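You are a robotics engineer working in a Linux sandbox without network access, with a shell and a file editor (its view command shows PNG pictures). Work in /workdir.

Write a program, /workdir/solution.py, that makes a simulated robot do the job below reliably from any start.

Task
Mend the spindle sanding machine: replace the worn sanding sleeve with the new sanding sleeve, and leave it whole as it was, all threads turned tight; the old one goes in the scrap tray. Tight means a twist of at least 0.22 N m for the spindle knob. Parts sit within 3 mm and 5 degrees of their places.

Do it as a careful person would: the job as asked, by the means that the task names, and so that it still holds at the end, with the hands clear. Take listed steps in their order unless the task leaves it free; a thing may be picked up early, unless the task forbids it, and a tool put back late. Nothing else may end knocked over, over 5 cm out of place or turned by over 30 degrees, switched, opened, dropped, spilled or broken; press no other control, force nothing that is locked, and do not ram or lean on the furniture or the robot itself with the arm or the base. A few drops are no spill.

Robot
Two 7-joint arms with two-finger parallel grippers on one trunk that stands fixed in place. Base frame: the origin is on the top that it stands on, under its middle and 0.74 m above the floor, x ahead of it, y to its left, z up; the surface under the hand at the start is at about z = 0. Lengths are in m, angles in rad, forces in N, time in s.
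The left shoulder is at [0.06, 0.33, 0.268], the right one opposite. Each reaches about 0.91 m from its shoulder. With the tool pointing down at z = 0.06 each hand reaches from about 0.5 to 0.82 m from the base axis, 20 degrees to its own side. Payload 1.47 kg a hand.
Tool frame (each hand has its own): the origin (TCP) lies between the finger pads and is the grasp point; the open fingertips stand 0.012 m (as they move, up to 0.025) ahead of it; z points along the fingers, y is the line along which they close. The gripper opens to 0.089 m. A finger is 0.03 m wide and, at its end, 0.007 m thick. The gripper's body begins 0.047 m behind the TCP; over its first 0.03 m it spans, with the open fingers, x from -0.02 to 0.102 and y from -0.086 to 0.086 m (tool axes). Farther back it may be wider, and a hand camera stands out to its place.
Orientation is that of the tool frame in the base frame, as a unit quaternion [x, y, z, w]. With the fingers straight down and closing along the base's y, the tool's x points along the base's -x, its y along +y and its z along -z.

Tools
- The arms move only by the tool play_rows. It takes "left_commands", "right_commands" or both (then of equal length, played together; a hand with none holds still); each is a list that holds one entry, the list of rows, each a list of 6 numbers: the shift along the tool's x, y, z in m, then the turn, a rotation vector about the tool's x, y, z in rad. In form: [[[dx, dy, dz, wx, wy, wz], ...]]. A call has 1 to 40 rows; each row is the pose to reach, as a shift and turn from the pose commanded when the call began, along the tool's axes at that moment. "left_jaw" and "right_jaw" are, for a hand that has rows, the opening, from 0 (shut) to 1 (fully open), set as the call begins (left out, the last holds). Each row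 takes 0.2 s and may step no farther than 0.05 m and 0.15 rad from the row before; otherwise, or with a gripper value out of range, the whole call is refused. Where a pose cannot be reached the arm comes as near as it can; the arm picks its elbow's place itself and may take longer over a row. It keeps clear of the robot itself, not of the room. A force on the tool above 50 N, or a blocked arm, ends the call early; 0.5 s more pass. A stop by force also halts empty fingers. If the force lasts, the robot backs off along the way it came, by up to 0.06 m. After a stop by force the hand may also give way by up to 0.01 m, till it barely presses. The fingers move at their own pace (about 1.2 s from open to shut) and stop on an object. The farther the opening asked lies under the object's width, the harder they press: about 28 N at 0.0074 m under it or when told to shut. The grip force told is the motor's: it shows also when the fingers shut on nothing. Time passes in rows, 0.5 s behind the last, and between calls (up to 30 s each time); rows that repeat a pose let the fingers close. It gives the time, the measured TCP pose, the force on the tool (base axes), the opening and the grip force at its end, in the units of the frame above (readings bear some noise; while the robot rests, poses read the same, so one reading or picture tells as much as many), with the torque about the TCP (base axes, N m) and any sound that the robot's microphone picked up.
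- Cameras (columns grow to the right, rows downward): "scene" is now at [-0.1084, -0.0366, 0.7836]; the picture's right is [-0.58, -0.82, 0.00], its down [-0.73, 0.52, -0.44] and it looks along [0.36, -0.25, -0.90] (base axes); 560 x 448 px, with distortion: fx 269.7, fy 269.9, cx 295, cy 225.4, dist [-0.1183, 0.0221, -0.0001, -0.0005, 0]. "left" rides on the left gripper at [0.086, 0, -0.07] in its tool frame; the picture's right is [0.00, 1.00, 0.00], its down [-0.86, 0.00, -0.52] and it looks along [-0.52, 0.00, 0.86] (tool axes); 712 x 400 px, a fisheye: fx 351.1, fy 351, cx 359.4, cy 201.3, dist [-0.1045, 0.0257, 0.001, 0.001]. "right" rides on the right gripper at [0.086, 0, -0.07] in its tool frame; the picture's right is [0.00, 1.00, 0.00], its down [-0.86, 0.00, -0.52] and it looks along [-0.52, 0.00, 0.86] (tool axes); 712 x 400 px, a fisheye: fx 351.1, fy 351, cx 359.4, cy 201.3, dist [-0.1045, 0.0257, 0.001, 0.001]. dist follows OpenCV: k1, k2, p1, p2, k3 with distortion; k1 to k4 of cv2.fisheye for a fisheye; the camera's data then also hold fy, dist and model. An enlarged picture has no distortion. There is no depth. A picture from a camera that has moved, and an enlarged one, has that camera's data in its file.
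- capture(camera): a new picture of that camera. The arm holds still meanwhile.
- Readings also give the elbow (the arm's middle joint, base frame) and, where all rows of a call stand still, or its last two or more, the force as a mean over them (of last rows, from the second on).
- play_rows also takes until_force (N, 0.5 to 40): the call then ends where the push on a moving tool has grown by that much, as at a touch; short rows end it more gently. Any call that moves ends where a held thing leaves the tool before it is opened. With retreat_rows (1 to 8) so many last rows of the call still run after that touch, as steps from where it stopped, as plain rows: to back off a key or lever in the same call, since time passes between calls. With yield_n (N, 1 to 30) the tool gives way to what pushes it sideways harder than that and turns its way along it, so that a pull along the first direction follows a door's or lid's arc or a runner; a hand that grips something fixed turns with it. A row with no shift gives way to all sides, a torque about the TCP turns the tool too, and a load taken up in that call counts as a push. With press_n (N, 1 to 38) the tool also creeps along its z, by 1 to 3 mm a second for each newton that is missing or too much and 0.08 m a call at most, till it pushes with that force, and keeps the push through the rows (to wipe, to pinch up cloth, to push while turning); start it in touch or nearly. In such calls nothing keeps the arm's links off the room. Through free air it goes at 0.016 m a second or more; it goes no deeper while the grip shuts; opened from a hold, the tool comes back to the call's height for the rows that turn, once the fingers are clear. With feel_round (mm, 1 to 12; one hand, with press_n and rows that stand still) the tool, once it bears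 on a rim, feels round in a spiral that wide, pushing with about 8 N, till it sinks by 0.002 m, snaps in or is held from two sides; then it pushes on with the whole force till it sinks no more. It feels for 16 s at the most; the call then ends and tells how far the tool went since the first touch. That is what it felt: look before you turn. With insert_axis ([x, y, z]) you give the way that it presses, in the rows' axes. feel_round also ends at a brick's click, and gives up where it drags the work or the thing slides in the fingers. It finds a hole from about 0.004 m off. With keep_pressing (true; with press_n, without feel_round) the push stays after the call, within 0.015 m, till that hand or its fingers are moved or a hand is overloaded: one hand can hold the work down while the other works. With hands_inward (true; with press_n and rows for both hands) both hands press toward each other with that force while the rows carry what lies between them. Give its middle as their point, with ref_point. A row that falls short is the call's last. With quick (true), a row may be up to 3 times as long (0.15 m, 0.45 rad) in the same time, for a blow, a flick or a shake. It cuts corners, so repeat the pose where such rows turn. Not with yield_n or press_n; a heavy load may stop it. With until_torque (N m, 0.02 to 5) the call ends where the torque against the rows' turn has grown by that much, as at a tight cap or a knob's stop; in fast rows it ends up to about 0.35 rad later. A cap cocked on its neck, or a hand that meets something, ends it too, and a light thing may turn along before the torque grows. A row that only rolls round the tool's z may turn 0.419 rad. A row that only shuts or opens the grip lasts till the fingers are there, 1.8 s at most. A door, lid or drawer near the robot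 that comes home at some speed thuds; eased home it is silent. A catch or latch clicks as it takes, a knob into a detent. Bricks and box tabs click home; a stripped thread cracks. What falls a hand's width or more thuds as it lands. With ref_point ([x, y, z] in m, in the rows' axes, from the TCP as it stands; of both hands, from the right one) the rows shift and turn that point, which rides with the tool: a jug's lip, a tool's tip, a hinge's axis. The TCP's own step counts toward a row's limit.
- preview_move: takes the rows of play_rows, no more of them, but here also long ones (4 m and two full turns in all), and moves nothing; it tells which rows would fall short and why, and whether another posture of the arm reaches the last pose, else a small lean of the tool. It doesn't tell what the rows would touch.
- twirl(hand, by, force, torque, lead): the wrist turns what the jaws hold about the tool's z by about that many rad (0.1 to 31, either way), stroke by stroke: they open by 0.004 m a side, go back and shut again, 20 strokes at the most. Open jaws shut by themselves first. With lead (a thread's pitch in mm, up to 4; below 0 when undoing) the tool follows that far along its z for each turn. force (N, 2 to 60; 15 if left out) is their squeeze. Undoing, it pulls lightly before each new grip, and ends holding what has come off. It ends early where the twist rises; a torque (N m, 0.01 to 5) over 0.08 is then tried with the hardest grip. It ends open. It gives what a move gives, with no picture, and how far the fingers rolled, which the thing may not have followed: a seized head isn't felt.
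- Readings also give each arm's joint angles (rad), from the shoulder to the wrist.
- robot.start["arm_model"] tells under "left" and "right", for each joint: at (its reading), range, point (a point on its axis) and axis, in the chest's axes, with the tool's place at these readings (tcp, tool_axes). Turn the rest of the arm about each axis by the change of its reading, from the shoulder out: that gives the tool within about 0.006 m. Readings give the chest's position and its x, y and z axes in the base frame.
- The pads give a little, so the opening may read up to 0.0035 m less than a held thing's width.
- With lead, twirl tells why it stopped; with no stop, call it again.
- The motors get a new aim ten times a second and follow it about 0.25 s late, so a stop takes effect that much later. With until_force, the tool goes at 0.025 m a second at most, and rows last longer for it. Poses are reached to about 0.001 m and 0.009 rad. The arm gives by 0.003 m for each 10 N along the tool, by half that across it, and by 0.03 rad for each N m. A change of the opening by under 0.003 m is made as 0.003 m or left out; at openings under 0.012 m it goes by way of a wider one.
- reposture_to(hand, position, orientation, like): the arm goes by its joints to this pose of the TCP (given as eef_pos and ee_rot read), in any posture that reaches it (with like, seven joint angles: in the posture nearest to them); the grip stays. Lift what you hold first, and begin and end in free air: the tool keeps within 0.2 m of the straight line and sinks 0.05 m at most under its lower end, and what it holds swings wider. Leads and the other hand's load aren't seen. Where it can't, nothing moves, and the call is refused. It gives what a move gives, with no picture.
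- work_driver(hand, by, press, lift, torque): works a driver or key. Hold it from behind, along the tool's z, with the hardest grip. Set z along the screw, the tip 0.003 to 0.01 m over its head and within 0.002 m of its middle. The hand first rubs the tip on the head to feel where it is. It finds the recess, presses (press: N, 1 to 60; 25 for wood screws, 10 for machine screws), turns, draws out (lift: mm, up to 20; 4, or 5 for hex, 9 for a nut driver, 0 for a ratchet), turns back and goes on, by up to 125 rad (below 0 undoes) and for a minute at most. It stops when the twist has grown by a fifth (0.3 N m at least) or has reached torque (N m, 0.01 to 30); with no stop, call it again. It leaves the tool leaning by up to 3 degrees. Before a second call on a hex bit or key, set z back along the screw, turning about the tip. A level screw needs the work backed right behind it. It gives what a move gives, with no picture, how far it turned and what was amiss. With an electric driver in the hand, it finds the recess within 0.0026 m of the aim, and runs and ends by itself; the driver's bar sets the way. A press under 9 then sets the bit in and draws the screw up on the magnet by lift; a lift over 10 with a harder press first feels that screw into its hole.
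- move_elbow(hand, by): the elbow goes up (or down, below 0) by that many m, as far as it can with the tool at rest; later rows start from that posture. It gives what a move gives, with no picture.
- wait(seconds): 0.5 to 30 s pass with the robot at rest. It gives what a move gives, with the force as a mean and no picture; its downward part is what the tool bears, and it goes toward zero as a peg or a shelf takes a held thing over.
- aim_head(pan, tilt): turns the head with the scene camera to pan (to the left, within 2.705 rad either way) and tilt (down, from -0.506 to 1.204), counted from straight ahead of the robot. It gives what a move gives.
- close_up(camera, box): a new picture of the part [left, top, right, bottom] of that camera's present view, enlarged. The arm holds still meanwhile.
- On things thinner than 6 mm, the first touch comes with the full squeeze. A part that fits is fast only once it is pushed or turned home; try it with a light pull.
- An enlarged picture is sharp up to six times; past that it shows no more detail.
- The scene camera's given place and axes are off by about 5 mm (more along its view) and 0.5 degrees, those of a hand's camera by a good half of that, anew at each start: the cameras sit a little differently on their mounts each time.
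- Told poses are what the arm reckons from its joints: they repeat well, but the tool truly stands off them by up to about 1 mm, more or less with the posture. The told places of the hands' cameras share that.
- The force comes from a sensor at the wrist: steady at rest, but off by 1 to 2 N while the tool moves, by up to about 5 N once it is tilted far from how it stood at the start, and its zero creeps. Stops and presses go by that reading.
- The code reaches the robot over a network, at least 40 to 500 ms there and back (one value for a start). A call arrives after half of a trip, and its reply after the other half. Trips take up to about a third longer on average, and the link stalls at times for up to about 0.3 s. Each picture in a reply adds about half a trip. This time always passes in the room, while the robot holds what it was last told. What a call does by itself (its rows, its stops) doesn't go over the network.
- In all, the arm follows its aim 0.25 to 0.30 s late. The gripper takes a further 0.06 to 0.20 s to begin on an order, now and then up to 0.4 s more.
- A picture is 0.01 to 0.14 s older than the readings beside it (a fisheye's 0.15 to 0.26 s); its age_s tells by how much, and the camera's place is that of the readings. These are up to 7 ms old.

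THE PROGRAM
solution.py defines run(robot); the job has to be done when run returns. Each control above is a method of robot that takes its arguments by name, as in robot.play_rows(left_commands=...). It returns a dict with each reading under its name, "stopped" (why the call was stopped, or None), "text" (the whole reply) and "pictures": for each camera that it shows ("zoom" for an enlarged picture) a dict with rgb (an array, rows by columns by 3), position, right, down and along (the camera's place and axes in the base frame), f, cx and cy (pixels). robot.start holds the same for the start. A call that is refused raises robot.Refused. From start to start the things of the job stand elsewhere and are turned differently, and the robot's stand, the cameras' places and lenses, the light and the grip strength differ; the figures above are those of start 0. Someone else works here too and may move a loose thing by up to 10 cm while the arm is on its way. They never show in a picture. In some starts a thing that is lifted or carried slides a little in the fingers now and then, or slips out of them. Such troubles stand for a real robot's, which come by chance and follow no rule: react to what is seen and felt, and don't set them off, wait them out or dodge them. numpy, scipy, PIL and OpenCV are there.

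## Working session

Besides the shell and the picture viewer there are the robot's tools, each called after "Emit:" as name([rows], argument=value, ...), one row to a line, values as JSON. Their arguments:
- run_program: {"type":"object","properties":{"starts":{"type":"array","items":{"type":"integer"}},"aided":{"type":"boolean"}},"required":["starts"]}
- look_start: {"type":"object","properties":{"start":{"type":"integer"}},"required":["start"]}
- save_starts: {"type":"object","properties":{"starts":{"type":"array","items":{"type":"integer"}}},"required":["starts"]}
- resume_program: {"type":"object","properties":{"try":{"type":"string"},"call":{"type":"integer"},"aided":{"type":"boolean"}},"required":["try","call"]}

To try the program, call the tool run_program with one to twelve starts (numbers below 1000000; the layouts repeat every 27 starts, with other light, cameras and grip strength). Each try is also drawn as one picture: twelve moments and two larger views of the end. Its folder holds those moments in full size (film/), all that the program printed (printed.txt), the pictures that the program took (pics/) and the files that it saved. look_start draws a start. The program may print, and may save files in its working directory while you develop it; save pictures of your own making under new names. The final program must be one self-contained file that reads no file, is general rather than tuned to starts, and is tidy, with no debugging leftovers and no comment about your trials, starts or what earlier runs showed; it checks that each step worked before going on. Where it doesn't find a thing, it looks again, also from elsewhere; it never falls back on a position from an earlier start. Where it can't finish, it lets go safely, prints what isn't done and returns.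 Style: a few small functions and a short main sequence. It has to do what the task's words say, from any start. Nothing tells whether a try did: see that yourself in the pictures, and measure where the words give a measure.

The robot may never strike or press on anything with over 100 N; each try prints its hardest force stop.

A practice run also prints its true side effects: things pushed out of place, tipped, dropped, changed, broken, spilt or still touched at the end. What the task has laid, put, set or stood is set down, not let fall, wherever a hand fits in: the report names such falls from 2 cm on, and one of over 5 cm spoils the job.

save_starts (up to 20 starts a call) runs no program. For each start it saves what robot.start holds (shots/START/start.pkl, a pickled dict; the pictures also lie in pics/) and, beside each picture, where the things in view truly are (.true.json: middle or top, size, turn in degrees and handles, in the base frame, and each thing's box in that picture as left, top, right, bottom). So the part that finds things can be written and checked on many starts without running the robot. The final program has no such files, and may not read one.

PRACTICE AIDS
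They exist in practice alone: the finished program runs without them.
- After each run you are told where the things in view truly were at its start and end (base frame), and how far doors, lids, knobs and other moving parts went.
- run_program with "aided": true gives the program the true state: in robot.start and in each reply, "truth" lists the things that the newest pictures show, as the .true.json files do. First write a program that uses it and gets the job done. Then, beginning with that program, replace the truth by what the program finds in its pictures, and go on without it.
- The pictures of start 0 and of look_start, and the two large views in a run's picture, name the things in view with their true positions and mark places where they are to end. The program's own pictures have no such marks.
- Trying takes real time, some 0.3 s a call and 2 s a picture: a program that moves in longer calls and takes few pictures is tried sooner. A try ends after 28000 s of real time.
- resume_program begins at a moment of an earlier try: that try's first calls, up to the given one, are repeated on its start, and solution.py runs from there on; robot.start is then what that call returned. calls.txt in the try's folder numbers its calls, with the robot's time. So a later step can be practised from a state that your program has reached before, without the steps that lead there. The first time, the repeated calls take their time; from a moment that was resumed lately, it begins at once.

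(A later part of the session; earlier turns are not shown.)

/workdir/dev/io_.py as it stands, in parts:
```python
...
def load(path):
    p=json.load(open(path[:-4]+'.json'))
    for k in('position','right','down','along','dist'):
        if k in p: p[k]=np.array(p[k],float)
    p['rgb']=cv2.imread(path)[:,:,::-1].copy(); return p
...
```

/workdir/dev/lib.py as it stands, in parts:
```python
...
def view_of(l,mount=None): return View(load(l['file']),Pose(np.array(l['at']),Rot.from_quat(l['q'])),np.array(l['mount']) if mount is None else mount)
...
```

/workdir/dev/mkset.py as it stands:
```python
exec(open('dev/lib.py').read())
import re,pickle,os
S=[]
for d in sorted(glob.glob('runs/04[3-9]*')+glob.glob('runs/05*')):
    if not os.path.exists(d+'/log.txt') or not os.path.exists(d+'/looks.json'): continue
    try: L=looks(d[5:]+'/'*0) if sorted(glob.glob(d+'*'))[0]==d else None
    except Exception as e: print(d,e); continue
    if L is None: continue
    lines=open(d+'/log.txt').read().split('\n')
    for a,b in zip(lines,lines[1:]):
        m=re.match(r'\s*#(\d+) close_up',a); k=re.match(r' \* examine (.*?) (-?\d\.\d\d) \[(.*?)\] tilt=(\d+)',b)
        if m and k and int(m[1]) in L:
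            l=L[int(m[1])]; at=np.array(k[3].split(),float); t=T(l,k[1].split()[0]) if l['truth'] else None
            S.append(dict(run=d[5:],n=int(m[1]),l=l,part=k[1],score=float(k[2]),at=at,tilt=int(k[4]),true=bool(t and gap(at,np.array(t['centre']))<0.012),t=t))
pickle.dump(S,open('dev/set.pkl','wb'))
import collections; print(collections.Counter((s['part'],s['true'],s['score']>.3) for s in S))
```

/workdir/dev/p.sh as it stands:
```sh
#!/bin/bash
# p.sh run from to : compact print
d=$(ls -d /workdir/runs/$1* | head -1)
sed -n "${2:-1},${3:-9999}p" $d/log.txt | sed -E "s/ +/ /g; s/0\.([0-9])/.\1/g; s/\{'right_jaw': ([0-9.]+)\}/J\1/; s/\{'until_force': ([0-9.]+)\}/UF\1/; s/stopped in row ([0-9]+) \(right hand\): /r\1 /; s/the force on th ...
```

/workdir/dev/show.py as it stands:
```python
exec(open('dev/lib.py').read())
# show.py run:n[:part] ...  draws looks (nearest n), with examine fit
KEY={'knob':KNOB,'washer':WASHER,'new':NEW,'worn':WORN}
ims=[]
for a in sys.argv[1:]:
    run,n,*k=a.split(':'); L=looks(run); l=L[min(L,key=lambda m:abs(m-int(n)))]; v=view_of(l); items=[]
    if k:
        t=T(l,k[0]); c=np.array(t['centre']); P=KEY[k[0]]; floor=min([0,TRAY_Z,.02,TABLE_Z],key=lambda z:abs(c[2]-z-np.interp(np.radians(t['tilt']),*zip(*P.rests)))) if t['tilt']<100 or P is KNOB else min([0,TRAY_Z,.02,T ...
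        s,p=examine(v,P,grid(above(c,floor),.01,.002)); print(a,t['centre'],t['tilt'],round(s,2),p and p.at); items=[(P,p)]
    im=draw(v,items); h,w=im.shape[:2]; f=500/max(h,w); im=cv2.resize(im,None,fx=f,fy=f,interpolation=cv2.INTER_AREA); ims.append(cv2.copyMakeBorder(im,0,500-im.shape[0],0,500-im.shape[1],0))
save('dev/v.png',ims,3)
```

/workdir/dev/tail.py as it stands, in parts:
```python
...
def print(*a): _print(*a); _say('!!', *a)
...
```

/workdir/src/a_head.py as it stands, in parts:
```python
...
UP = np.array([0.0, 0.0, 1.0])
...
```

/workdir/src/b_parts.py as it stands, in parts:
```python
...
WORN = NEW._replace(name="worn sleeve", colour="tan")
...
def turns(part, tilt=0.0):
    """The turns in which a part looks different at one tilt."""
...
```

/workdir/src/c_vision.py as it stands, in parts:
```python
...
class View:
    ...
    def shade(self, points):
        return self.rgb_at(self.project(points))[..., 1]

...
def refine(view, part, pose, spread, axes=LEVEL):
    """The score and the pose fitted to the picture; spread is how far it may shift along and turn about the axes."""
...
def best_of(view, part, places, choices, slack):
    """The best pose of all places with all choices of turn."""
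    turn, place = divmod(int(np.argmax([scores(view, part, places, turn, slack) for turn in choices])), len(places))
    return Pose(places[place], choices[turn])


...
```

Emit:
run_program(starts=[0,5,6,7,10,13,14,21,22,23,24,25], aided=true)

```text
start 0: the program ran to its end; ended at 812 s after 437 calls; force stops 0; side effects: none; picture: runs/054_start0/film.png
truly, at the start (base frame, m): new sanding sleeve middle [0.195, 0.052, 0.038], turned -59.0 degrees; drum washer middle [0.24, -0.195, 0.149], turned -90.0 degrees; spindle knob middle [0.24, -0.195, 0.166], turned -90.0 degrees; worn sanding sleeve middle [0.24, -0.195, 0.106], turned -90.0 degrees; sleeve tray top [0.225, -0.525, 0.004], turned -88.0 degrees; sander leaflet middle [0.477, -0.219, 0.133], turned -91.0 degrees; spindle sanding machine middle [0.241, -0.195, 0.085], turned -90.0 degrees; scrap tray middle [0.225, -0.525, 0.015], turned -88.0 degrees
truly, at the end (base frame, m): new sanding sleeve middle [0.24, -0.194, 0.106], turned -127.0 degrees; drum washer middle [0.239, -0.195, 0.148], turned 172.0 degrees; spindle knob middle [0.24, -0.194, 0.166], turned -142.0 degrees; worn sanding sleeve middle [0.226, -0.524, 0.042], turned -173.0 degrees; sleeve tray top [0.227, -0.525, 0.004], turned -88.0 degrees; scrap tray middle [0.227, -0.525, 0.015], turned -88.0 degrees; spindle sanding machine middle [0.241, -0.194, 0.085], turned -90.0 degrees; sander leaflet middle [0.477, -0.219, 0.133], turned -91.0 degrees
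DROP knob #104 [ 0.3  -0.07  0.26] -> ([0.397, 0.095, 0.013], 180)
The new sleeve is fitted, the knob is tight and the worn sleeve is in the tray.

start 5: the program ran to its end; ended at 1294 s after 608 calls; force stops 0; side effects: none; picture: runs/054_start5/film.png
truly, at the start (base frame, m): new sanding sleeve middle [0.183, 0.021, 0.038], turned -135.0 degrees; drum washer middle [0.24, -0.195, 0.149], turned -90.0 degrees; spindle knob middle [0.24, -0.195, 0.166], turned -90.0 degrees; worn sanding sleeve middle [0.24, -0.195, 0.106], turned -90.0 degrees; sleeve tray top [0.225, -0.525, 0.004], turned -88.0 degrees; sander leaflet middle [0.504, -0.252, 0.133], turned -83.0 degrees; spindle sanding machine middle [0.241, -0.195, 0.085], turned -90.0 degrees
truly, at the end (base frame, m): new sanding sleeve middle [0.24, -0.195, 0.106], turned -62.0 degrees; drum washer middle [0.241, -0.195, 0.148], turned -179.0 degrees; spindle knob middle [0.24, -0.195, 0.166], turned -145.0 degrees; worn sanding sleeve middle [0.229, -0.526, 0.042], turned -125.0 degrees; sleeve tray top [0.229, -0.523, 0.004], turned -88.0 degrees; scrap tray middle [0.229, -0.523, 0.015], turned -88.0 degrees; spindle sanding machine middle [0.242, -0.195, 0.085], turned -90.0 degrees; sander leaflet middle [0.504, -0.252, 0.133], turned -83.0 degrees
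DROP knob #104 [ 0.32 -0.03  0.26] -> ([0.193, -0.043, 0.017], 61)
 - the knob does not stay upright.
DROP worn #294 [ 0.3  -0.36  0.26] -> ([0.299, -0.34, 0.038], 0)
DROP knob #395 [ 0.25 -0.15  0.26] -> ([0.195, -0.113, 0.081], 180)
 - the hand did not get through to its place.
The new sleeve is fitted, the knob is tight and the worn sleeve is in the tray.

start 6: the program ran to its end; ended at 308 s after 239 calls; force stops 0; side effects: sleeve worn was dropped, not set down; picture: runs/054_start6/film.png
truly, at the start (base frame, m): new sanding sleeve middle [0.219, -0.002, 0.038], turned 30.0 degrees; drum washer middle [0.24, -0.195, 0.149], turned -90.0 degrees; spindle knob middle [0.24, -0.195, 0.166], turned -90.0 degrees; worn sanding sleeve middle [0.24, -0.195, 0.106], turned -90.0 degrees; sleeve tray top [0.225, -0.525, 0.004], turned -88.0 degrees; sander leaflet middle [0.556, -0.128, 0.133], turned -95.0 degrees; spindle sanding machine middle [0.241, -0.195, 0.085], turned -90.0 degrees; mallet core block middle [0.348, 0.282, 0.01], turned -96.0 degrees
truly, at the end (base frame, m): new sanding sleeve middle [0.219, -0.002, 0.038], turned 30.0 degrees; drum washer middle [0.36, 0.01, 0.005], turned -148.0 degrees; spindle knob middle [0.391, -0.41, 0.013], turned 22.0 degrees; worn sanding sleeve middle [0.174, -0.346, 0.021], turned 131.0 degrees; sleeve tray top [0.225, -0.525, 0.004], turned -88.0 degrees; spindle sanding machine middle [0.242, -0.195, 0.085], turned -90.0 degrees; scrap tray middle [0.225, -0.525, 0.015], turned -88.0 degrees; sander leaflet middle [0.556, -0.128, 0.133], turned -95.0 degrees
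DROP worn #145 [ 0.28 -0.45  0.26] -> ([0.174, -0.346, 0.021], 90)
 - the hand cannot get at that place.
 - the hand cannot get at that place.
 - the hand cannot get at that place.
 - the hand cannot get at that place.
 - the hand cannot get at that place.
Not done: putting the worn sleeve in the tray, fitting the new sleeve, fitting the washer, tightening the knob

start 7: the program ran to its end; ended at 1088 s after 545 calls; force stops 0; side effects: none; picture: runs/054_start7/film.png
truly, at the start (base frame, m): new sanding sleeve middle [0.234, 0.166, 0.038], turned -69.0 degrees; drum washer middle [0.24, -0.195, 0.149], turned -90.0 degrees; spindle knob middle [0.24, -0.195, 0.166], turned -90.0 degrees; worn sanding sleeve middle [0.24, -0.195, 0.106], turned -90.0 degrees; sleeve tray top [0.225, -0.525, 0.004], turned -88.0 degrees; spindle sanding machine middle [0.241, -0.195, 0.085], turned -90.0 degrees; sander leaflet middle [0.515, -0.098, 0.133], turned -93.0 degrees; scrap tray middle [0.225, -0.525, 0.015], turned -88.0 degrees
truly, at the end (base frame, m): new sanding sleeve middle [0.239, -0.199, 0.106], turned -122.0 degrees; drum washer middle [0.24, -0.198, 0.148], turned 155.0 degrees; spindle knob middle [0.24, -0.199, 0.166], turned 96.0 degrees; worn sanding sleeve middle [0.22, -0.506, 0.025], turned -15.0 degrees; sleeve tray top [0.215, -0.524, 0.004], turned -87.0 degrees; scrap tray middle [0.215, -0.524, 0.015], turned -87.0 degrees; spindle sanding machine middle [0.241, -0.199, 0.085], turned -90.0 degrees
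DROP knob #104 [ 0.28 -0.01  0.26] -> ([0.204, -0.06, 0.013], 180)
 - the hand did not get through to its place.
 - the fingers missed the knob.
DROP worn #242 [ 0.23 -0.52  0.26] -> ([0.197, -0.559, 0.038], 68)
DROP knob #340 [ 0.26 -0.14  0.26] -> ([0.09, 0.033, 0.017], 63)
The new sleeve is fitted, the knob is tight and the worn sleeve is in the tray.

start 10: the program ran to its end; ended at 629 s after 373 calls; force stops 0; side effects: sleeve worn was dropped, not set down; picture: runs/054_start10/film.png
truly, at the start (base frame, m): new sanding sleeve middle [0.19, 0.168, 0.038], turned 139.0 degrees; drum washer middle [0.24, -0.195, 0.149], turned -90.0 degrees; spindle knob middle [0.24, -0.195, 0.166], turned -90.0 degrees; worn sanding sleeve middle [0.24, -0.195, 0.106], turned -90.0 degrees; sleeve tray top [0.225, -0.525, 0.004], turned -88.0 degrees; sander leaflet middle [0.568, -0.135, 0.133], turned -93.0 degrees; spindle sanding machine middle [0.241, -0.195, 0.085], turned -90.0 degrees
truly, at the end (base frame, m): new sanding sleeve middle [0.19, 0.168, 0.038], turned 139.0 degrees; drum washer middle [0.36, -0.41, 0.005], turned 103.0 degrees; spindle knob middle [0.24, 0.04, 0.013], turned 123.0 degrees; worn sanding sleeve middle [0.303, -0.228, 0.089], turned 168.0 degrees; sleeve tray top [0.225, -0.525, 0.004], turned -88.0 degrees; spindle sanding machine middle [0.242, -0.195, 0.085], turned -90.0 degrees
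DROP worn #147 [ 0.29 -0.3   0.26] -> ([0.303, -0.228, 0.089], 90)
 - the worn sleeve is nowhere to be seen.
 - the hand cannot get at that place.
 - the hand cannot get at that place.
 - the hand cannot get at that place.
 - the hand cannot get at that place.
Not done: putting the worn sleeve in the tray, fitting the new sleeve, fitting the washer, tightening the knob

start 13: the program ran to its end; ended at 1537 s after 668 calls; force stops 0; side effects: none; picture: runs/054_start13/film.png
truly, at the start (base frame, m): new sanding sleeve middle [0.206, 0.031, 0.038], turned -124.0 degrees; drum washer middle [0.24, -0.195, 0.149], turned -90.0 degrees; spindle knob middle [0.24, -0.195, 0.166], turned -90.0 degrees; worn sanding sleeve middle [0.24, -0.195, 0.106], turned -90.0 degrees; sleeve tray top [0.225, -0.525, 0.004], turned -88.0 degrees; spindle sanding machine middle [0.241, -0.195, 0.085], turned -90.0 degrees; sander leaflet middle [0.554, -0.115, 0.133], turned -82.0 degrees; scrap tray middle [0.225, -0.525, 0.015], turned -88.0 degrees
truly, at the end (base frame, m): new sanding sleeve middle [0.241, -0.195, 0.106], turned 148.0 degrees; drum washer middle [0.241, -0.195, 0.148], turned -164.0 degrees; spindle knob middle [0.241, -0.195, 0.166], turned -144.0 degrees; worn sanding sleeve middle [0.222, -0.52, 0.025], turned -104.0 degrees; sleeve tray top [0.229, -0.523, 0.004], turned -87.0 degrees; scrap tray middle [0.229, -0.523, 0.015], turned -87.0 degrees; spindle sanding machine middle [0.242, -0.195, 0.085], turned -90.0 degrees
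DROP knob #102 [ 0.26 -0.21  0.26] -> ([0.324, -0.209, 0.081], 180)
 - the knob does not stay upright.
DROP worn #304 [ 0.28 -0.45  0.26] -> ([0.347, -0.508, 0.021], 90)
DROP knob #405 [ 0.33 -0.25  0.26] -> ([0.457, -0.274, 0.017], 61)
 - the fingers missed the knob.
The new sleeve is fitted, the knob is tight and the worn sleeve is in the tray.

start 14: the program ran to its end; ended at 1264 s after 523 calls; force stops 0; side effects: sleeve worn was dropped, not set down; picture: runs/054_start14/film.png
truly, at the start (base frame, m): new sanding sleeve middle [0.374, -0.066, 0.038], turned -107.0 degrees; drum washer middle [0.29, -0.295, 0.149], turned -90.0 degrees; spindle knob middle [0.29, -0.295, 0.166], turned -90.0 degrees; worn sanding sleeve middle [0.29, -0.295, 0.106], turned -90.0 degrees; sleeve tray top [0.275, -0.625, 0.004], turned -88.0 degrees; sander leaflet middle [0.568, -0.198, 0.133], turned -95.0 degrees; spindle sanding machine middle [0.291, -0.295, 0.085], turned -90.0 degrees; mallet core block middle [0.398, 0.182, 0.01], turned -96.0 degrees; smooth mallet cheek middle [0.26, 0.177, 0.01], turned -93.0 degrees; scrap tray middle [0.275, -0.625, 0.015], turned -88.0 degrees
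truly, at the end (base frame, m): new sanding sleeve middle [0.374, -0.066, 0.038], turned -107.0 degrees; drum washer middle [0.24, -0.081, 0.005], turned 40.0 degrees; spindle knob middle [0.121, 0.1, 0.013], turned -40.0 degrees; worn sanding sleeve middle [0.313, -0.59, 0.039], turned -154.0 degrees; sleeve tray top [0.275, -0.625, 0.004], turned -88.0 degrees; smooth mallet cheek middle [0.26, 0.177, 0.01], turned -93.0 degrees; mallet core block middle [0.398, 0.182, 0.01], turned -96.0 degrees; mallet handle middle [0.405, 0.405, 0.009], turned -89.0 degrees
DROP knob #109 [ 0.29 -0.17  0.26] -> ([0.243, -0.225, 0.081], 180)
DROP worn #197 [ 0.28 -0.62  0.26] -> ([0.313, -0.59, 0.039], 65)
 - the worn sleeve is nowhere to be seen.
 - the worn sleeve is nowhere to be seen.
 - the worn sleeve lies otherwise than it seemed.
 - the worn sleeve is not where it should be.
 - the worn sleeve lies otherwise than it seemed.
Not done: putting the worn sleeve in the tray, fitting the new sleeve, fitting the washer, tightening the knob

start 21: the program ran to its end; ended at 686 s after 351 calls; force stops 0; side effects: none; picture: runs/054_start21/film.png
truly, at the start (base frame, m): new sanding sleeve middle [0.224, 0.025, 0.038], turned 105.0 degrees; drum washer middle [0.24, -0.195, 0.149], turned -90.0 degrees; spindle knob middle [0.24, -0.195, 0.166], turned -90.0 degrees; worn sanding sleeve middle [0.24, -0.195, 0.106], turned -90.0 degrees; sleeve tray top [0.225, -0.525, 0.004], turned -88.0 degrees; spindle sanding machine middle [0.241, -0.195, 0.085], turned -90.0 degrees; sander leaflet middle [0.492, -0.162, 0.133], turned -94.0 degrees; scrap tray middle [0.225, -0.525, 0.015], turned -88.0 degrees
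truly, at the end (base frame, m): new sanding sleeve middle [0.235, -0.186, 0.106], turned 97.0 degrees; drum washer middle [0.288, -0.056, 0.005], turned -151.0 degrees; spindle knob middle [0.39, -0.561, 0.013], turned 64.0 degrees; worn sanding sleeve middle [0.234, -0.514, 0.025], turned 165.0 degrees; sleeve tray top [0.231, -0.522, 0.004], turned -88.0 degrees; spindle sanding machine middle [0.236, -0.187, 0.085], turned -87.0 degrees; sander leaflet middle [0.492, -0.162, 0.133], turned -94.0 degrees; smooth mallet cheek middle [0.21, 0.277, 0.01], turned -93.0 degrees
DROP knob #102 [ 0.3  -0.23  0.26] -> ([0.267, -0.217, 0.086], 90)
DROP worn #213 [ 0.28 -0.44  0.26] -> ([0.303, -0.364, 0.021], 90)
 - the washer slipped out of the fingers.
 - the hand did not get through to its place.
 - the hand did not get through to its place.
 - the hand did not get through to its place.
 - the washer is not where it should be.
 - the washer is not where it should be.
Not done: fitting the washer, tightening the knob, checking the tray.

start 22: the program ran to its end; ended at 1132 s after 619 calls; force stops 0; side effects: none; picture: runs/054_start22/film.png
truly, at the start (base frame, m): new sanding sleeve middle [0.263, 0.165, 0.038], turned 16.0 degrees; drum washer middle [0.24, -0.195, 0.149], turned -90.0 degrees; spindle knob middle [0.24, -0.195, 0.166], turned -90.0 degrees; worn sanding sleeve middle [0.24, -0.195, 0.106], turned -90.0 degrees; sleeve tray top [0.225, -0.525, 0.004], turned -88.0 degrees; sander leaflet middle [0.553, -0.218, 0.133], turned -92.0 degrees; spindle sanding machine middle [0.241, -0.195, 0.085], turned -90.0 degrees
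truly, at the end (base frame, m): new sanding sleeve middle [0.24, -0.195, 0.106], turned -38.0 degrees; drum washer middle [0.241, -0.195, 0.148], turned -136.0 degrees; spindle knob middle [0.24, -0.195, 0.166], turned -24.0 degrees; worn sanding sleeve middle [0.223, -0.518, 0.025], turned 15.0 degrees; sleeve tray top [0.225, -0.525, 0.004], turned -88.0 degrees; scrap tray middle [0.225, -0.525, 0.015], turned -88.0 degrees; spindle sanding machine middle [0.242, -0.195, 0.085], turned -90.0 degrees
DROP knob #104 [ 0.24 -0.05  0.26] -> ([0.331, 0.077, 0.017], 61)
 - the knob does not stand.
DROP worn #252 [ 0.29 -0.42  0.26] -> ([0.318, -0.37, 0.021], 90)
 - the fingers missed the washer.
 - the washer slipped out of the fingers.
 - the washer slipped out of the fingers.
DROP knob #401 [0.19 0.05 0.26] -> ([0.441, -0.007, 0.017], 61)
The new sleeve is fitted, the knob is tight and the worn sleeve is in the tray.

start 23: the program ran to its end; ended at 1100 s after 488 calls; force stops 0; side effects: none; picture: runs/054_start23/film.png
truly, at the start (base frame, m): new sanding sleeve middle [0.199, 0.022, 0.038], turned 147.0 degrees; drum washer middle [0.24, -0.195, 0.149], turned -90.0 degrees; spindle knob middle [0.24, -0.195, 0.166], turned -90.0 degrees; worn sanding sleeve middle [0.24, -0.195, 0.106], turned -90.0 degrees; sleeve tray top [0.225, -0.525, 0.004], turned -88.0 degrees; sander leaflet middle [0.515, -0.127, 0.133], turned -104.0 degrees; spindle sanding machine middle [0.241, -0.195, 0.085], turned -90.0 degrees
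truly, at the end (base frame, m): new sanding sleeve middle [0.199, 0.022, 0.038], turned 147.0 degrees; drum washer middle [0.24, -0.195, 0.149], turned -90.0 degrees; spindle knob middle [0.359, -0.286, 0.018], turned -71.0 degrees; worn sanding sleeve middle [0.24, -0.195, 0.106], turned -90.0 degrees; sleeve tray top [0.225, -0.525, 0.004], turned -88.0 degrees; spindle sanding machine middle [0.242, -0.195, 0.085], turned -90.0 degrees; sander leaflet middle [0.521, -0.128, 0.133], turned -102.0 degrees; scrap tray middle [0.225, -0.525, 0.015], turned -88.0 degrees
DROP knob #102 [ 0.27 -0.21  0.26] -> ([0.359, -0.286, 0.018], 90)
 - the knob is nowhere to be seen.
 - the knob is nowhere to be seen.
 - the knob is nowhere to be seen.
 - the knob is nowhere to be seen.
 - the hand did not get through to its place.
Not done: taking the knob off, taking the washer off, putting the worn sleeve in the tray, fitting the new sle

start 24: the program ran to its end; ended at 554 s after 286 calls; force stops 0; side effects: sleeve worn was dropped, not set down; picture: runs/054_start24/film.png
truly, at the start (base frame, m): new sanding sleeve middle [0.228, 0.013, 0.038], turned 126.0 degrees; drum washer middle [0.24, -0.195, 0.149], turned -90.0 degrees; spindle knob middle [0.24, -0.195, 0.166], turned -90.0 degrees; worn sanding sleeve middle [0.24, -0.195, 0.106], turned -90.0 degrees; sleeve tray top [0.225, -0.525, 0.004], turned -88.0 degrees; sander leaflet middle [0.514, -0.221, 0.133], turned -101.0 degrees; spindle sanding machine middle [0.241, -0.195, 0.085], turned -90.0 degrees; scrap tray middle [0.225, -0.525, 0.015], turned -88.0 degrees
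truly, at the end (base frame, m): new sanding sleeve middle [0.228, 0.013, 0.038], turned 126.0 degrees; drum washer middle [0.12, 0.1, 0.005], turned 23.0 degrees; spindle knob middle [0.36, 0.01, 0.013], turned 107.0 degrees; worn sanding sleeve middle [0.202, -0.549, 0.035], turned 153.0 degrees; sleeve tray top [0.224, -0.525, 0.004], turned -88.0 degrees; sander leaflet middle [0.523, -0.223, 0.133], turned -98.0 degrees; spindle sanding machine middle [0.242, -0.195, 0.085], turned -90.0 degrees; scrap tray middle [0.224, -0.525, 0.015], turned -88.0 degrees
DROP worn #145 [ 0.22 -0.53  0.26] -> ([0.203, -0.548, 0.035], 74)
 - the hand did not get through to its place.
 - the hand did not get through to its place.
 - the hand did not get through to its place.
 - the worn sleeve is nowhere to be seen.
 - the hand did not get through to its place.
Not done: putting the worn sleeve in the tray, fitting the new sleeve, fitting the washer, tightening the knob

start 25: the program ran to its end; ended at 977 s after 538 calls; force stops 0; side effects: none; picture: runs/054_start25/film.png
truly, at the start (base frame, m): new sanding sleeve middle [0.445, -0.018, 0.038], turned 62.0 degrees; drum washer middle [0.29, -0.195, 0.149], turned -90.0 degrees; spindle knob middle [0.29, -0.195, 0.166], turned -90.0 degrees; worn sanding sleeve middle [0.29, -0.195, 0.106], turned -90.0 degrees; sleeve tray top [0.275, -0.525, 0.004], turned -88.0 degrees; spindle sanding machine middle [0.291, -0.195, 0.085], turned -90.0 degrees; scrap tray middle [0.275, -0.525, 0.015], turned -88.0 degrees; sander leaflet middle [0.606, -0.222, 0.133], turned -92.0 degrees
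truly, at the end (base frame, m): new sanding sleeve middle [0.289, -0.196, 0.106], turned -28.0 degrees; drum washer middle [0.289, -0.196, 0.148], turned -12.0 degrees; spindle knob middle [0.289, -0.196, 0.166], turned -87.0 degrees; worn sanding sleeve middle [0.277, -0.525, 0.042], turned -65.0 degrees; sleeve tray top [0.275, -0.525, 0.004], turned -88.0 degrees; scrap tray middle [0.275, -0.525, 0.015], turned -88.0 degrees; spindle sanding machine middle [0.291, -0.196, 0.085], turned -90.0 degrees
DROP knob #104 [ 0.31 -0.1   0.26] -> ([0.29, -0.124, 0.086], 90)
DROP worn #211 [ 0.34 -0.32  0.26] -> ([0.331, -0.291, 0.106], 0)
DROP knob #322 [0.27 0.01 0.26] -> ([0.417, 0.069, 0.013], 180)
 - the fingers missed the knob.
The new sleeve is fitted, the knob is tight and the worn sleeve is in the tray.
```

```bash
cd /workdir; r=054_start21; n=$(grep -n "washer slipped" runs/$r/log.txt | head -1 | cut -d: -f1); W=230 dev/p.sh $r $((n-3)) $((n+130)) | grep -v "STATE\|==\|preview\|close_up" | sed -E 's/ z=\[[^]]*\]//; s/ T=[-.0-9]*//; s/new [^ ]* [^ ]* [^ ]* //; s/worn[^ ]* [^ ]* [^ ]*//' | grep "STOP\|!!\|examine" | head -30
```

```text
 #288 play10 t=574.9 p=[ .2829 -.1022 .2591] yaw=.808 F=[-.4, -.1, .1] w=.0148 q=[-.6, -.6, .5] e=.53 STOP r7 the held thing left the tool; the commanded pose is now the measured one ['heard: thud']
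!! - the washer slipped out of the fingers.
 * examine washer .23 [ .3051 -.0947 .0245] tilt=0 hd=-.01 (.4s)
 * examine washer .89 [ .2879 -.0564 .0045] tilt=0 hd=-.04 (.3s)
 * examine washer .86 [ .2877 -.0562 .0045] tilt=0 hd=-.09 (.2s)
 #305 play14 UF8 t=598.0 p=[ .2889 -.0563 .0864] yaw=1.531 F=[-.6, -1.3, 2.4] w=.0696 q=[-.6, -.1, .6] e=.56 STOP r3 force
!! - the hand did not get through to its place.
 * examine washer .90 [ .2877 -.0563 .0045] tilt=0 hd=-.08 (.2s)
 * examine washer .87 [ .2876 -.0563 .0045] tilt=0 hd=.01 (.2s)
 #317 play14 UF8 t=618.5 p=[ .2875 -.0559 .0865] yaw=1.752 F=[-.3, .1, .6] w=.0696 q=[-.5, -.1, .5] e=.57 STOP r3 force
!! - the hand did not get through to its place.
 * examine washer .89 [ .2878 -.0562 .0045] tilt=0 hd=.00 (.2s)
 * examine washer .87 [ .2875 -.0564 .0045] tilt=0 hd=-.10 (.2s)
 #329 play15 UF8 t=638.8 p=[ .2878 -.0568 .0863] yaw=1.310 F=[.3, .5, .9] w=.0699 q=[-.6, -.1, .6] e=.56 STOP r3 force
!! - the hand did not get through to its place.
 * examine washer .90 [ .2876 -.0562 .0045] tilt=0 hd=.02 (.2s)
 * examine washer .16 [ .3117 -.0463 .0045] tilt=0 hd=-.00 (.2s)
!! - the washer is not where it should be.
 * examine washer .90 [ .2878 -.0564 .0045] tilt=0 hd=.02 (.2s)
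 * examine washer .14 [ .2799 -.0502 .0045] tilt=0 hd=.00 (.2s)
!! - the washer is not where it should be.
!! Not done: fitting the washer, tightening the knob, checking the tray.
```

```bash
cd /workdir; r=054_start10; n=$(grep -n "DROP worn" runs/$r/log.txt | head -1 | cut -d: -f1); W=200 dev/p.sh $r $n $((n+330)) | grep "examine\|!!" | head -32;  grep -h "preview" runs/$r/log.txt | grep -i "short" | cut -c1-200 | awk '{$1="";print}' | sed -E 's/[0-9]+\.[0-9]+/N/g' | sort | uniq -c | sort -rn | head -4; grep -c repo runs/054*/log.txt | tr '\n' ' '
```

```text
!! DROP worn #147 [ .29 -.3 .26] -> ([.303, -.228, .089], 90)
!! Mishap: dropped.
 * examine worn sleeve .00 (.0s)
 * examine worn sleeve .00 (.0s)
 * examine worn sleeve .00 (.0s)
 * examine worn sleeve .15 [ .0238 -.0407 .0255] tilt=90 hd=1.58 (.8s)
 * examine worn sleeve .34 [ .3776 -.4089 .0375] tilt=0 hd=-.11 (.5s)
 * examine worn sleeve .40 [ .3724 -.4224 .0375] tilt=0 hd=-.13 (.7s)
 * examine worn sleeve .29 [ .3076 -.1824 .0895] tilt=90 hd=-1.69 (1.7s)
 * examine worn sleeve .00 (.0s)
 * examine worn sleeve .00 (.0s)
 * examine worn sleeve .00 (.0s)
 * examine worn sleeve .34 [ .3739 -.42 .0375] tilt=0 hd=.16 (.4s)
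 * examine worn sleeve .18 [ .3039 -.096 .0895] tilt=90 hd=1.58 (2.5s)
 * examine worn sleeve .13 [ .2986 -.0887 .0415] tilt=90 hd=-2.12 (1.5s)
 * examine worn sleeve .00 (.0s)
 * examine worn sleeve .00 (.0s)
 * examine worn sleeve .00 (.0s)
 * examine worn sleeve .07 [ .2997 -.31 .0335] tilt=90 hd=1.57 (.1s)
 * examine worn sleeve .00 (.0s)
 * examine worn sleeve .35 [ .309 -.2764 .0255] tilt=90 hd=-3.13 (4.5s)
 * examine worn sleeve .00 (.0s)
 * examine worn sleeve .00 (.0s)
 * examine worn sleeve .25 [ .3691 -.4328 .0375] tilt=0 hd=-.01 (.3s)
!! - the worn sleeve is nowhere to be seen.
 * examine worn sleeve .00 (.0s)
 * examine worn sleeve .00 (.0s)
 * examine worn sleeve .00 (.0s)
 * examine worn sleeve .23 [ .0122 -.0317 .0575] tilt=0 hd=.06 (.9s)
 * examine worn sleeve .03 [ .1048 -.45 .0215] tilt=90 hd=1.85 (1.2s)
 * examine worn sleeve .28 [ .1057 -.4533 .0215] tilt=90 hd=1.85 (2.1s)
 * examine worn sleeve .27 [ .1281 -.533 .0215] tilt=90 hd=1.86 (2.1s)
     32  preview right hand would fall short: row 1, 2, 3, 4 (row 1: the arm would meet the robot's body; short by N m and N rad; no clear posture reaches the last pose
     11  preview right hand would fall short: row 1, 2, 3, 4 (row 1: the arm would meet the robot's body; short by N m and N rad; no clear posture reaches the last pose f
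      4  preview right hand would fall short: row 1, 2, 3, 4 (row 1: the arm would meet the robot's body; short by N m and N rad; another posture of the arm reaches the
      1  preview right hand would fall short: row 1, 2, 3, 4 (row 1: the arm would meet the robot's body; short by N m and N rad; another posture of the arm reaches the l
runs/054_start0/log.txt:1 runs/054_start10/log.txt:1 runs/054_start13/log.txt:2 runs/054_start14/log.txt:4 runs/054_start21/log.txt:1 runs/054_start22/log.txt:1 runs/054_start23/log.txt:3 runs/054_start24/log.txt:1 runs/054_start25/log.txt:2 runs/054_start5/log.txt:3 runs/054_start6/log.txt:1 runs/054_start7/log.txt:1 
```

```bash
cd /workdir; r=054_start10; n=$(grep -n "DROP worn" runs/$r/log.txt | head -1 | cut -d: -f1); W=100 dev/p.sh $r $n $((n+400)) | grep -B1 "search\|examine worn sleeve .[4-9]" | grep -v "^--" | cut -c1-90 | head -34;  r=054_start14; n=$(grep -n "DROP worn" runs/$r/log.txt | head -1 | cut -d: -f1); W=100 dev/p.sh $r $n $((n+12)) | grep -B1 examine;  r=054_start24; n=$(grep -n "DROP worn" runs/$r/log.txt | head -1 | cut -d: -f1); W=120 dev/p.sh $r $n $((n+70)) | grep "close_up\|examine\|STOP\|UF8" | head -14
```

```text
 #153 capture new [.19, .168, .038]/0 drum[.36, -.41, .005]/0 spin[.24, .04, .013]/0 worn[
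 * search worn sleeve n=11983 [ .8636 .365 -.4 .0375] (4.9s)
 #164 capture new [.19, .168, .038]/0 drum[.36, -.41, .005]/0 spin[.24, .04, .013]/0 worn[
 * search worn sleeve n=8106 [ .5818 .365 -.395 .0375] (3.1s)
 #170 close_up 
 * examine worn sleeve .40 [ .3724 -.4224 .0375] tilt=0 hd=-.13 (.7s)
 #175 capture new [.19, .168, .038]/0 drum[.36, -.41, .005]/0 spin[.24, .04, .013]/0 worn[
 * search worn sleeve n=7968 [ .5172 .285 -.595 .0215] (3.5s)
 #187 capture new [.19, .168, .038]/0 drum[.36, -.41, .005]/0 spin[.24, .04, .013]/0 worn[
 * search worn sleeve n=17092 [ .6116 .36 -.43 .0375] (7.8s)
 #198 capture new [.19, .168, .038]/0 drum[.36, -.41, .005]/0 spin[.24, .04, .013]/0 worn[
 * search worn sleeve n=13392 [ .5329 -.035 -.1 .0215] (5.5s)
 #215 capture new [.19, .168, .038]/0 drum[.36, -.41, .005]/0 spin[.24, .04, .013]/0 worn[
 * search worn sleeve n=8967 [ .5145 .33 -.34 .0375] (3.2s)
 #226 capture new [.19, .168, .038]/0 drum[.36, -.41, .005]/0 spin[.24, .04, .013]/0 worn[
 * search worn sleeve n=14699 [ .6088 .38 -.48 .0215] (5.8s)
 #240 capture new [.19, .168, .038]/0 drum[.36, -.41, .005]/0 spin[.24, .04, .013]/0 worn[
 * search worn sleeve n=14409 [ .8453 .365 -.405 .0375] (6.3s)
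 #251 capture new [.19, .168, .038]/0 drum[.36, -.41, .005]/0 spin[.24, .04, .013]/0 worn[
 * search worn sleeve n=5635 [ .4536 .105 -.445 .0215] (2.1s)
 #268 capture new [.19, .168, .038]/0 drum[.36, -.41, .005]/0 spin[.24, .04, .013]/0 worn[
 * search worn sleeve n=5615 [ .4562 .105 -.455 .0215] (2.4s)
 #285 capture new [.19, .168, .038]/0 drum[.36, -.41, .005]/0 spin[.24, .04, .013]/0 worn[
 * search worn sleeve n=5643 [ .4485 .105 -.445 .0215] (2.2s)
 #303 close_up 
 * examine worn sleeve .57 [ .0406 -.45 .0215] tilt=90 hd=-1.66 (.6s)
 #322 close_up 
 * examine worn sleeve .55 [ .0391 -.4664 .0215] tilt=90 hd=-1.66 (1.0s)
 #341 close_up 
 * examine worn sleeve .56 [ .0397 -.4603 .0215] tilt=90 hd=-1.66 (1.4s)
 #360 close_up 
 * examine worn sleeve .57 [ .0404 -.4527 .0215] tilt=90 hd=-1.66 (1.2s)
 #202 close_up 
 * examine worn sleeve .29 [ .3019 -.6003 .0215] tilt=90 hd=-1.70 (1.2s)
 #150 close_up 
 * examine worn sleeve .57 [ .2127 -.5541 .0335] tilt=90 hd=-3.11 (5.5s)
 #155 close_up 
 * examine worn sleeve .42 [ .1987 -.5532 .0255] tilt=90 hd=2.38 (5.7s)
 #157 play16 UF8 t=281.2 p=[ .2036 -.545 .0492] yaw=1.084 z=[-.005 .001] F=[.2, .9, 2.9] T=-.03 w=.0661 q=[1.1, -1.0, -1
 #163 close_up 
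 * examine worn sleeve .43 [ .1809 -.5462 .0415] tilt=90 hd=-2.32 (7.2s)
 #167 close_up 
 * examine worn sleeve .44 [ .1817 -.5812 .0495] tilt=0 hd=-.03 (5.2s)
 #171 close_up 
 * examine worn sleeve .00 (.0s)
 #174 close_up 
 * examine worn sleeve .00 (.0s)
 #180 close_up 
```

```bash
cd /workdir; python3 dev/show.py 054_start10:153 054_start10:164 054_start10:303 054_start14:202 054_start24:150 054_start6:152
```

```text
(no output)
```

View /workdir/dev/v.png

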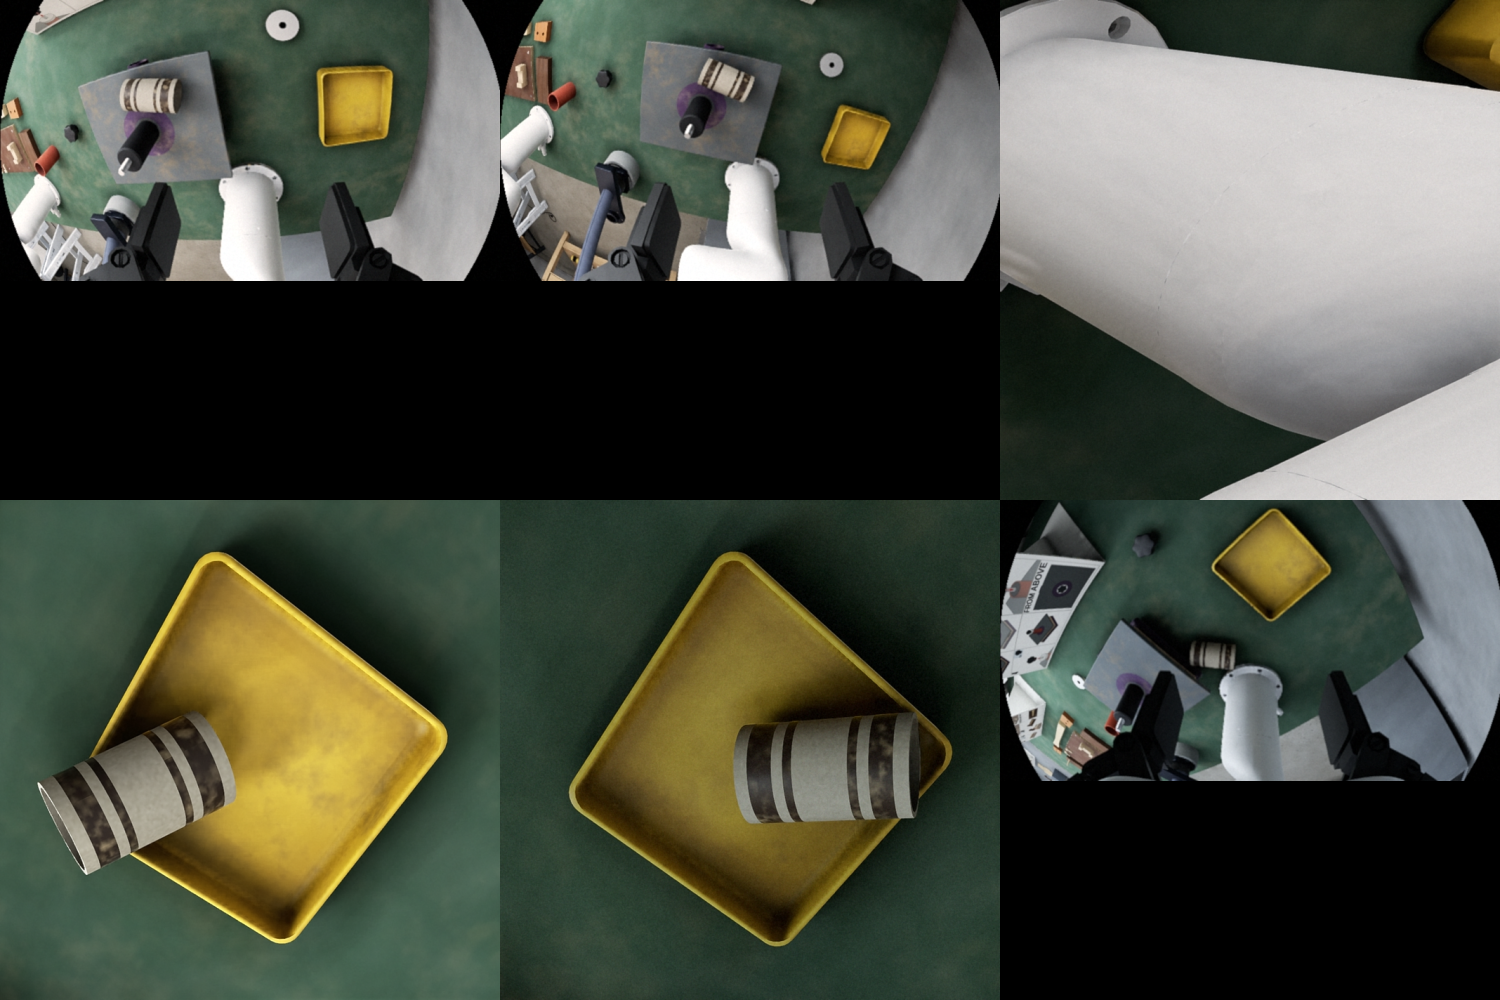

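```bash
cd /workdir; r=054_start23; n=$(grep -n "DROP knob" runs/$r/log.txt | head -1 | cut -d: -f1); W=100 dev/p.sh $r $n $((n+900)) | grep -B1 "examine knob .[3-9]" | grep -v "^--" | paste - - | cut -c1-110 | head -14
cat > dev/t39.py <<'E'
exec(open('dev/lib.py').read())
import pickle
S=[s for s in pickle.load(open('dev/set.pkl','rb')) if s['part']=='worn sleeve' and s['true'] and s['tilt']==90 and s['score']>.6 and abs(s['t']['tilt']-90)<3]
zs=np.arange(-.037,.0371,.001); seen=set()
for s in S:
    if s['run'] in seen: continue
    seen.add(s['run']); v=view_of(s['l']); P=WORN
    pose=best_of(v,P,s['at'][None],turns(P,np.pi/2),0.001)
    for _ in range(2): sc,pose=refine(v,P,pose,[0.003,0.003,0,0,0,0.1])
    g=v.shade(pose.at+0.022*UP+pose.turn.apply(zs[:,None]*UP)); print(''.join('#' if x<.65*np.percentile(g,80) else '.' for x in g),s['run'],round(sc,2))
E
python3 dev/mkset.py >/dev/null; python3 dev/t39.py
```

```text
 #128 close_up 	 * examine knob .47 [ .3574 -.2877 .018 ] tilt=90 hd=-1.18 (4.6s)
 #218 close_up 	 * examine knob .39 [ .3626 -.2933 .018 ] tilt=90 hd=-1.81 (7.6s)
 #229 close_up 	 * examine knob .30 [.0245 .0216 .038 ] tilt=90 hd=-.32 (3.3s)
 #248 close_up 	 * examine knob .30 [ .3375 -.2098 .086 ] tilt=90 hd=-1.55 (3.9s)
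 #304 close_up 	 * examine knob .45 [ .3576 -.2878 .018 ] tilt=90 hd=-1.18 (4.6s)
 #389 close_up 	 * examine knob .30 [ .3404 -.1998 .086 ] tilt=90 hd=-1.53 (5.8s)
 #392 close_up 	 * examine knob .48 [ .3576 -.2876 .018 ] tilt=90 hd=-1.18 (6.1s)
 #476 close_up 	 * examine knob .31 [ .3401 -.2036 .086 ] tilt=90 hd=-1.57 (7.5s)
 #479 close_up 	 * examine knob .48 [ .3574 -.288 .018 ] tilt=90 hd=-1.19 (5.8s)
 #484 close_up 	 * examine knob .77 [ .3578 -.2866 .018 ] tilt=90 hd=-1.25 (6.2s)
......##########.....####........................####.....###########...... 052_start15 0.79
......###########.....####........................######################### 052_start18 0.67
......###########.....####........................####.....##########...... 052_start21 0.61
......###########........#........................####.....##.....###...... 052_start5 0.81
......##########.....####........................####.....###########...... 054_start13 0.8
......###########.....####........................####.....#########....... 054_start21 0.76
......###########.....####........................####.....#########....... 054_start22 0.8
......###########.....####........................####.....##########...... 054_start7 0.73
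```

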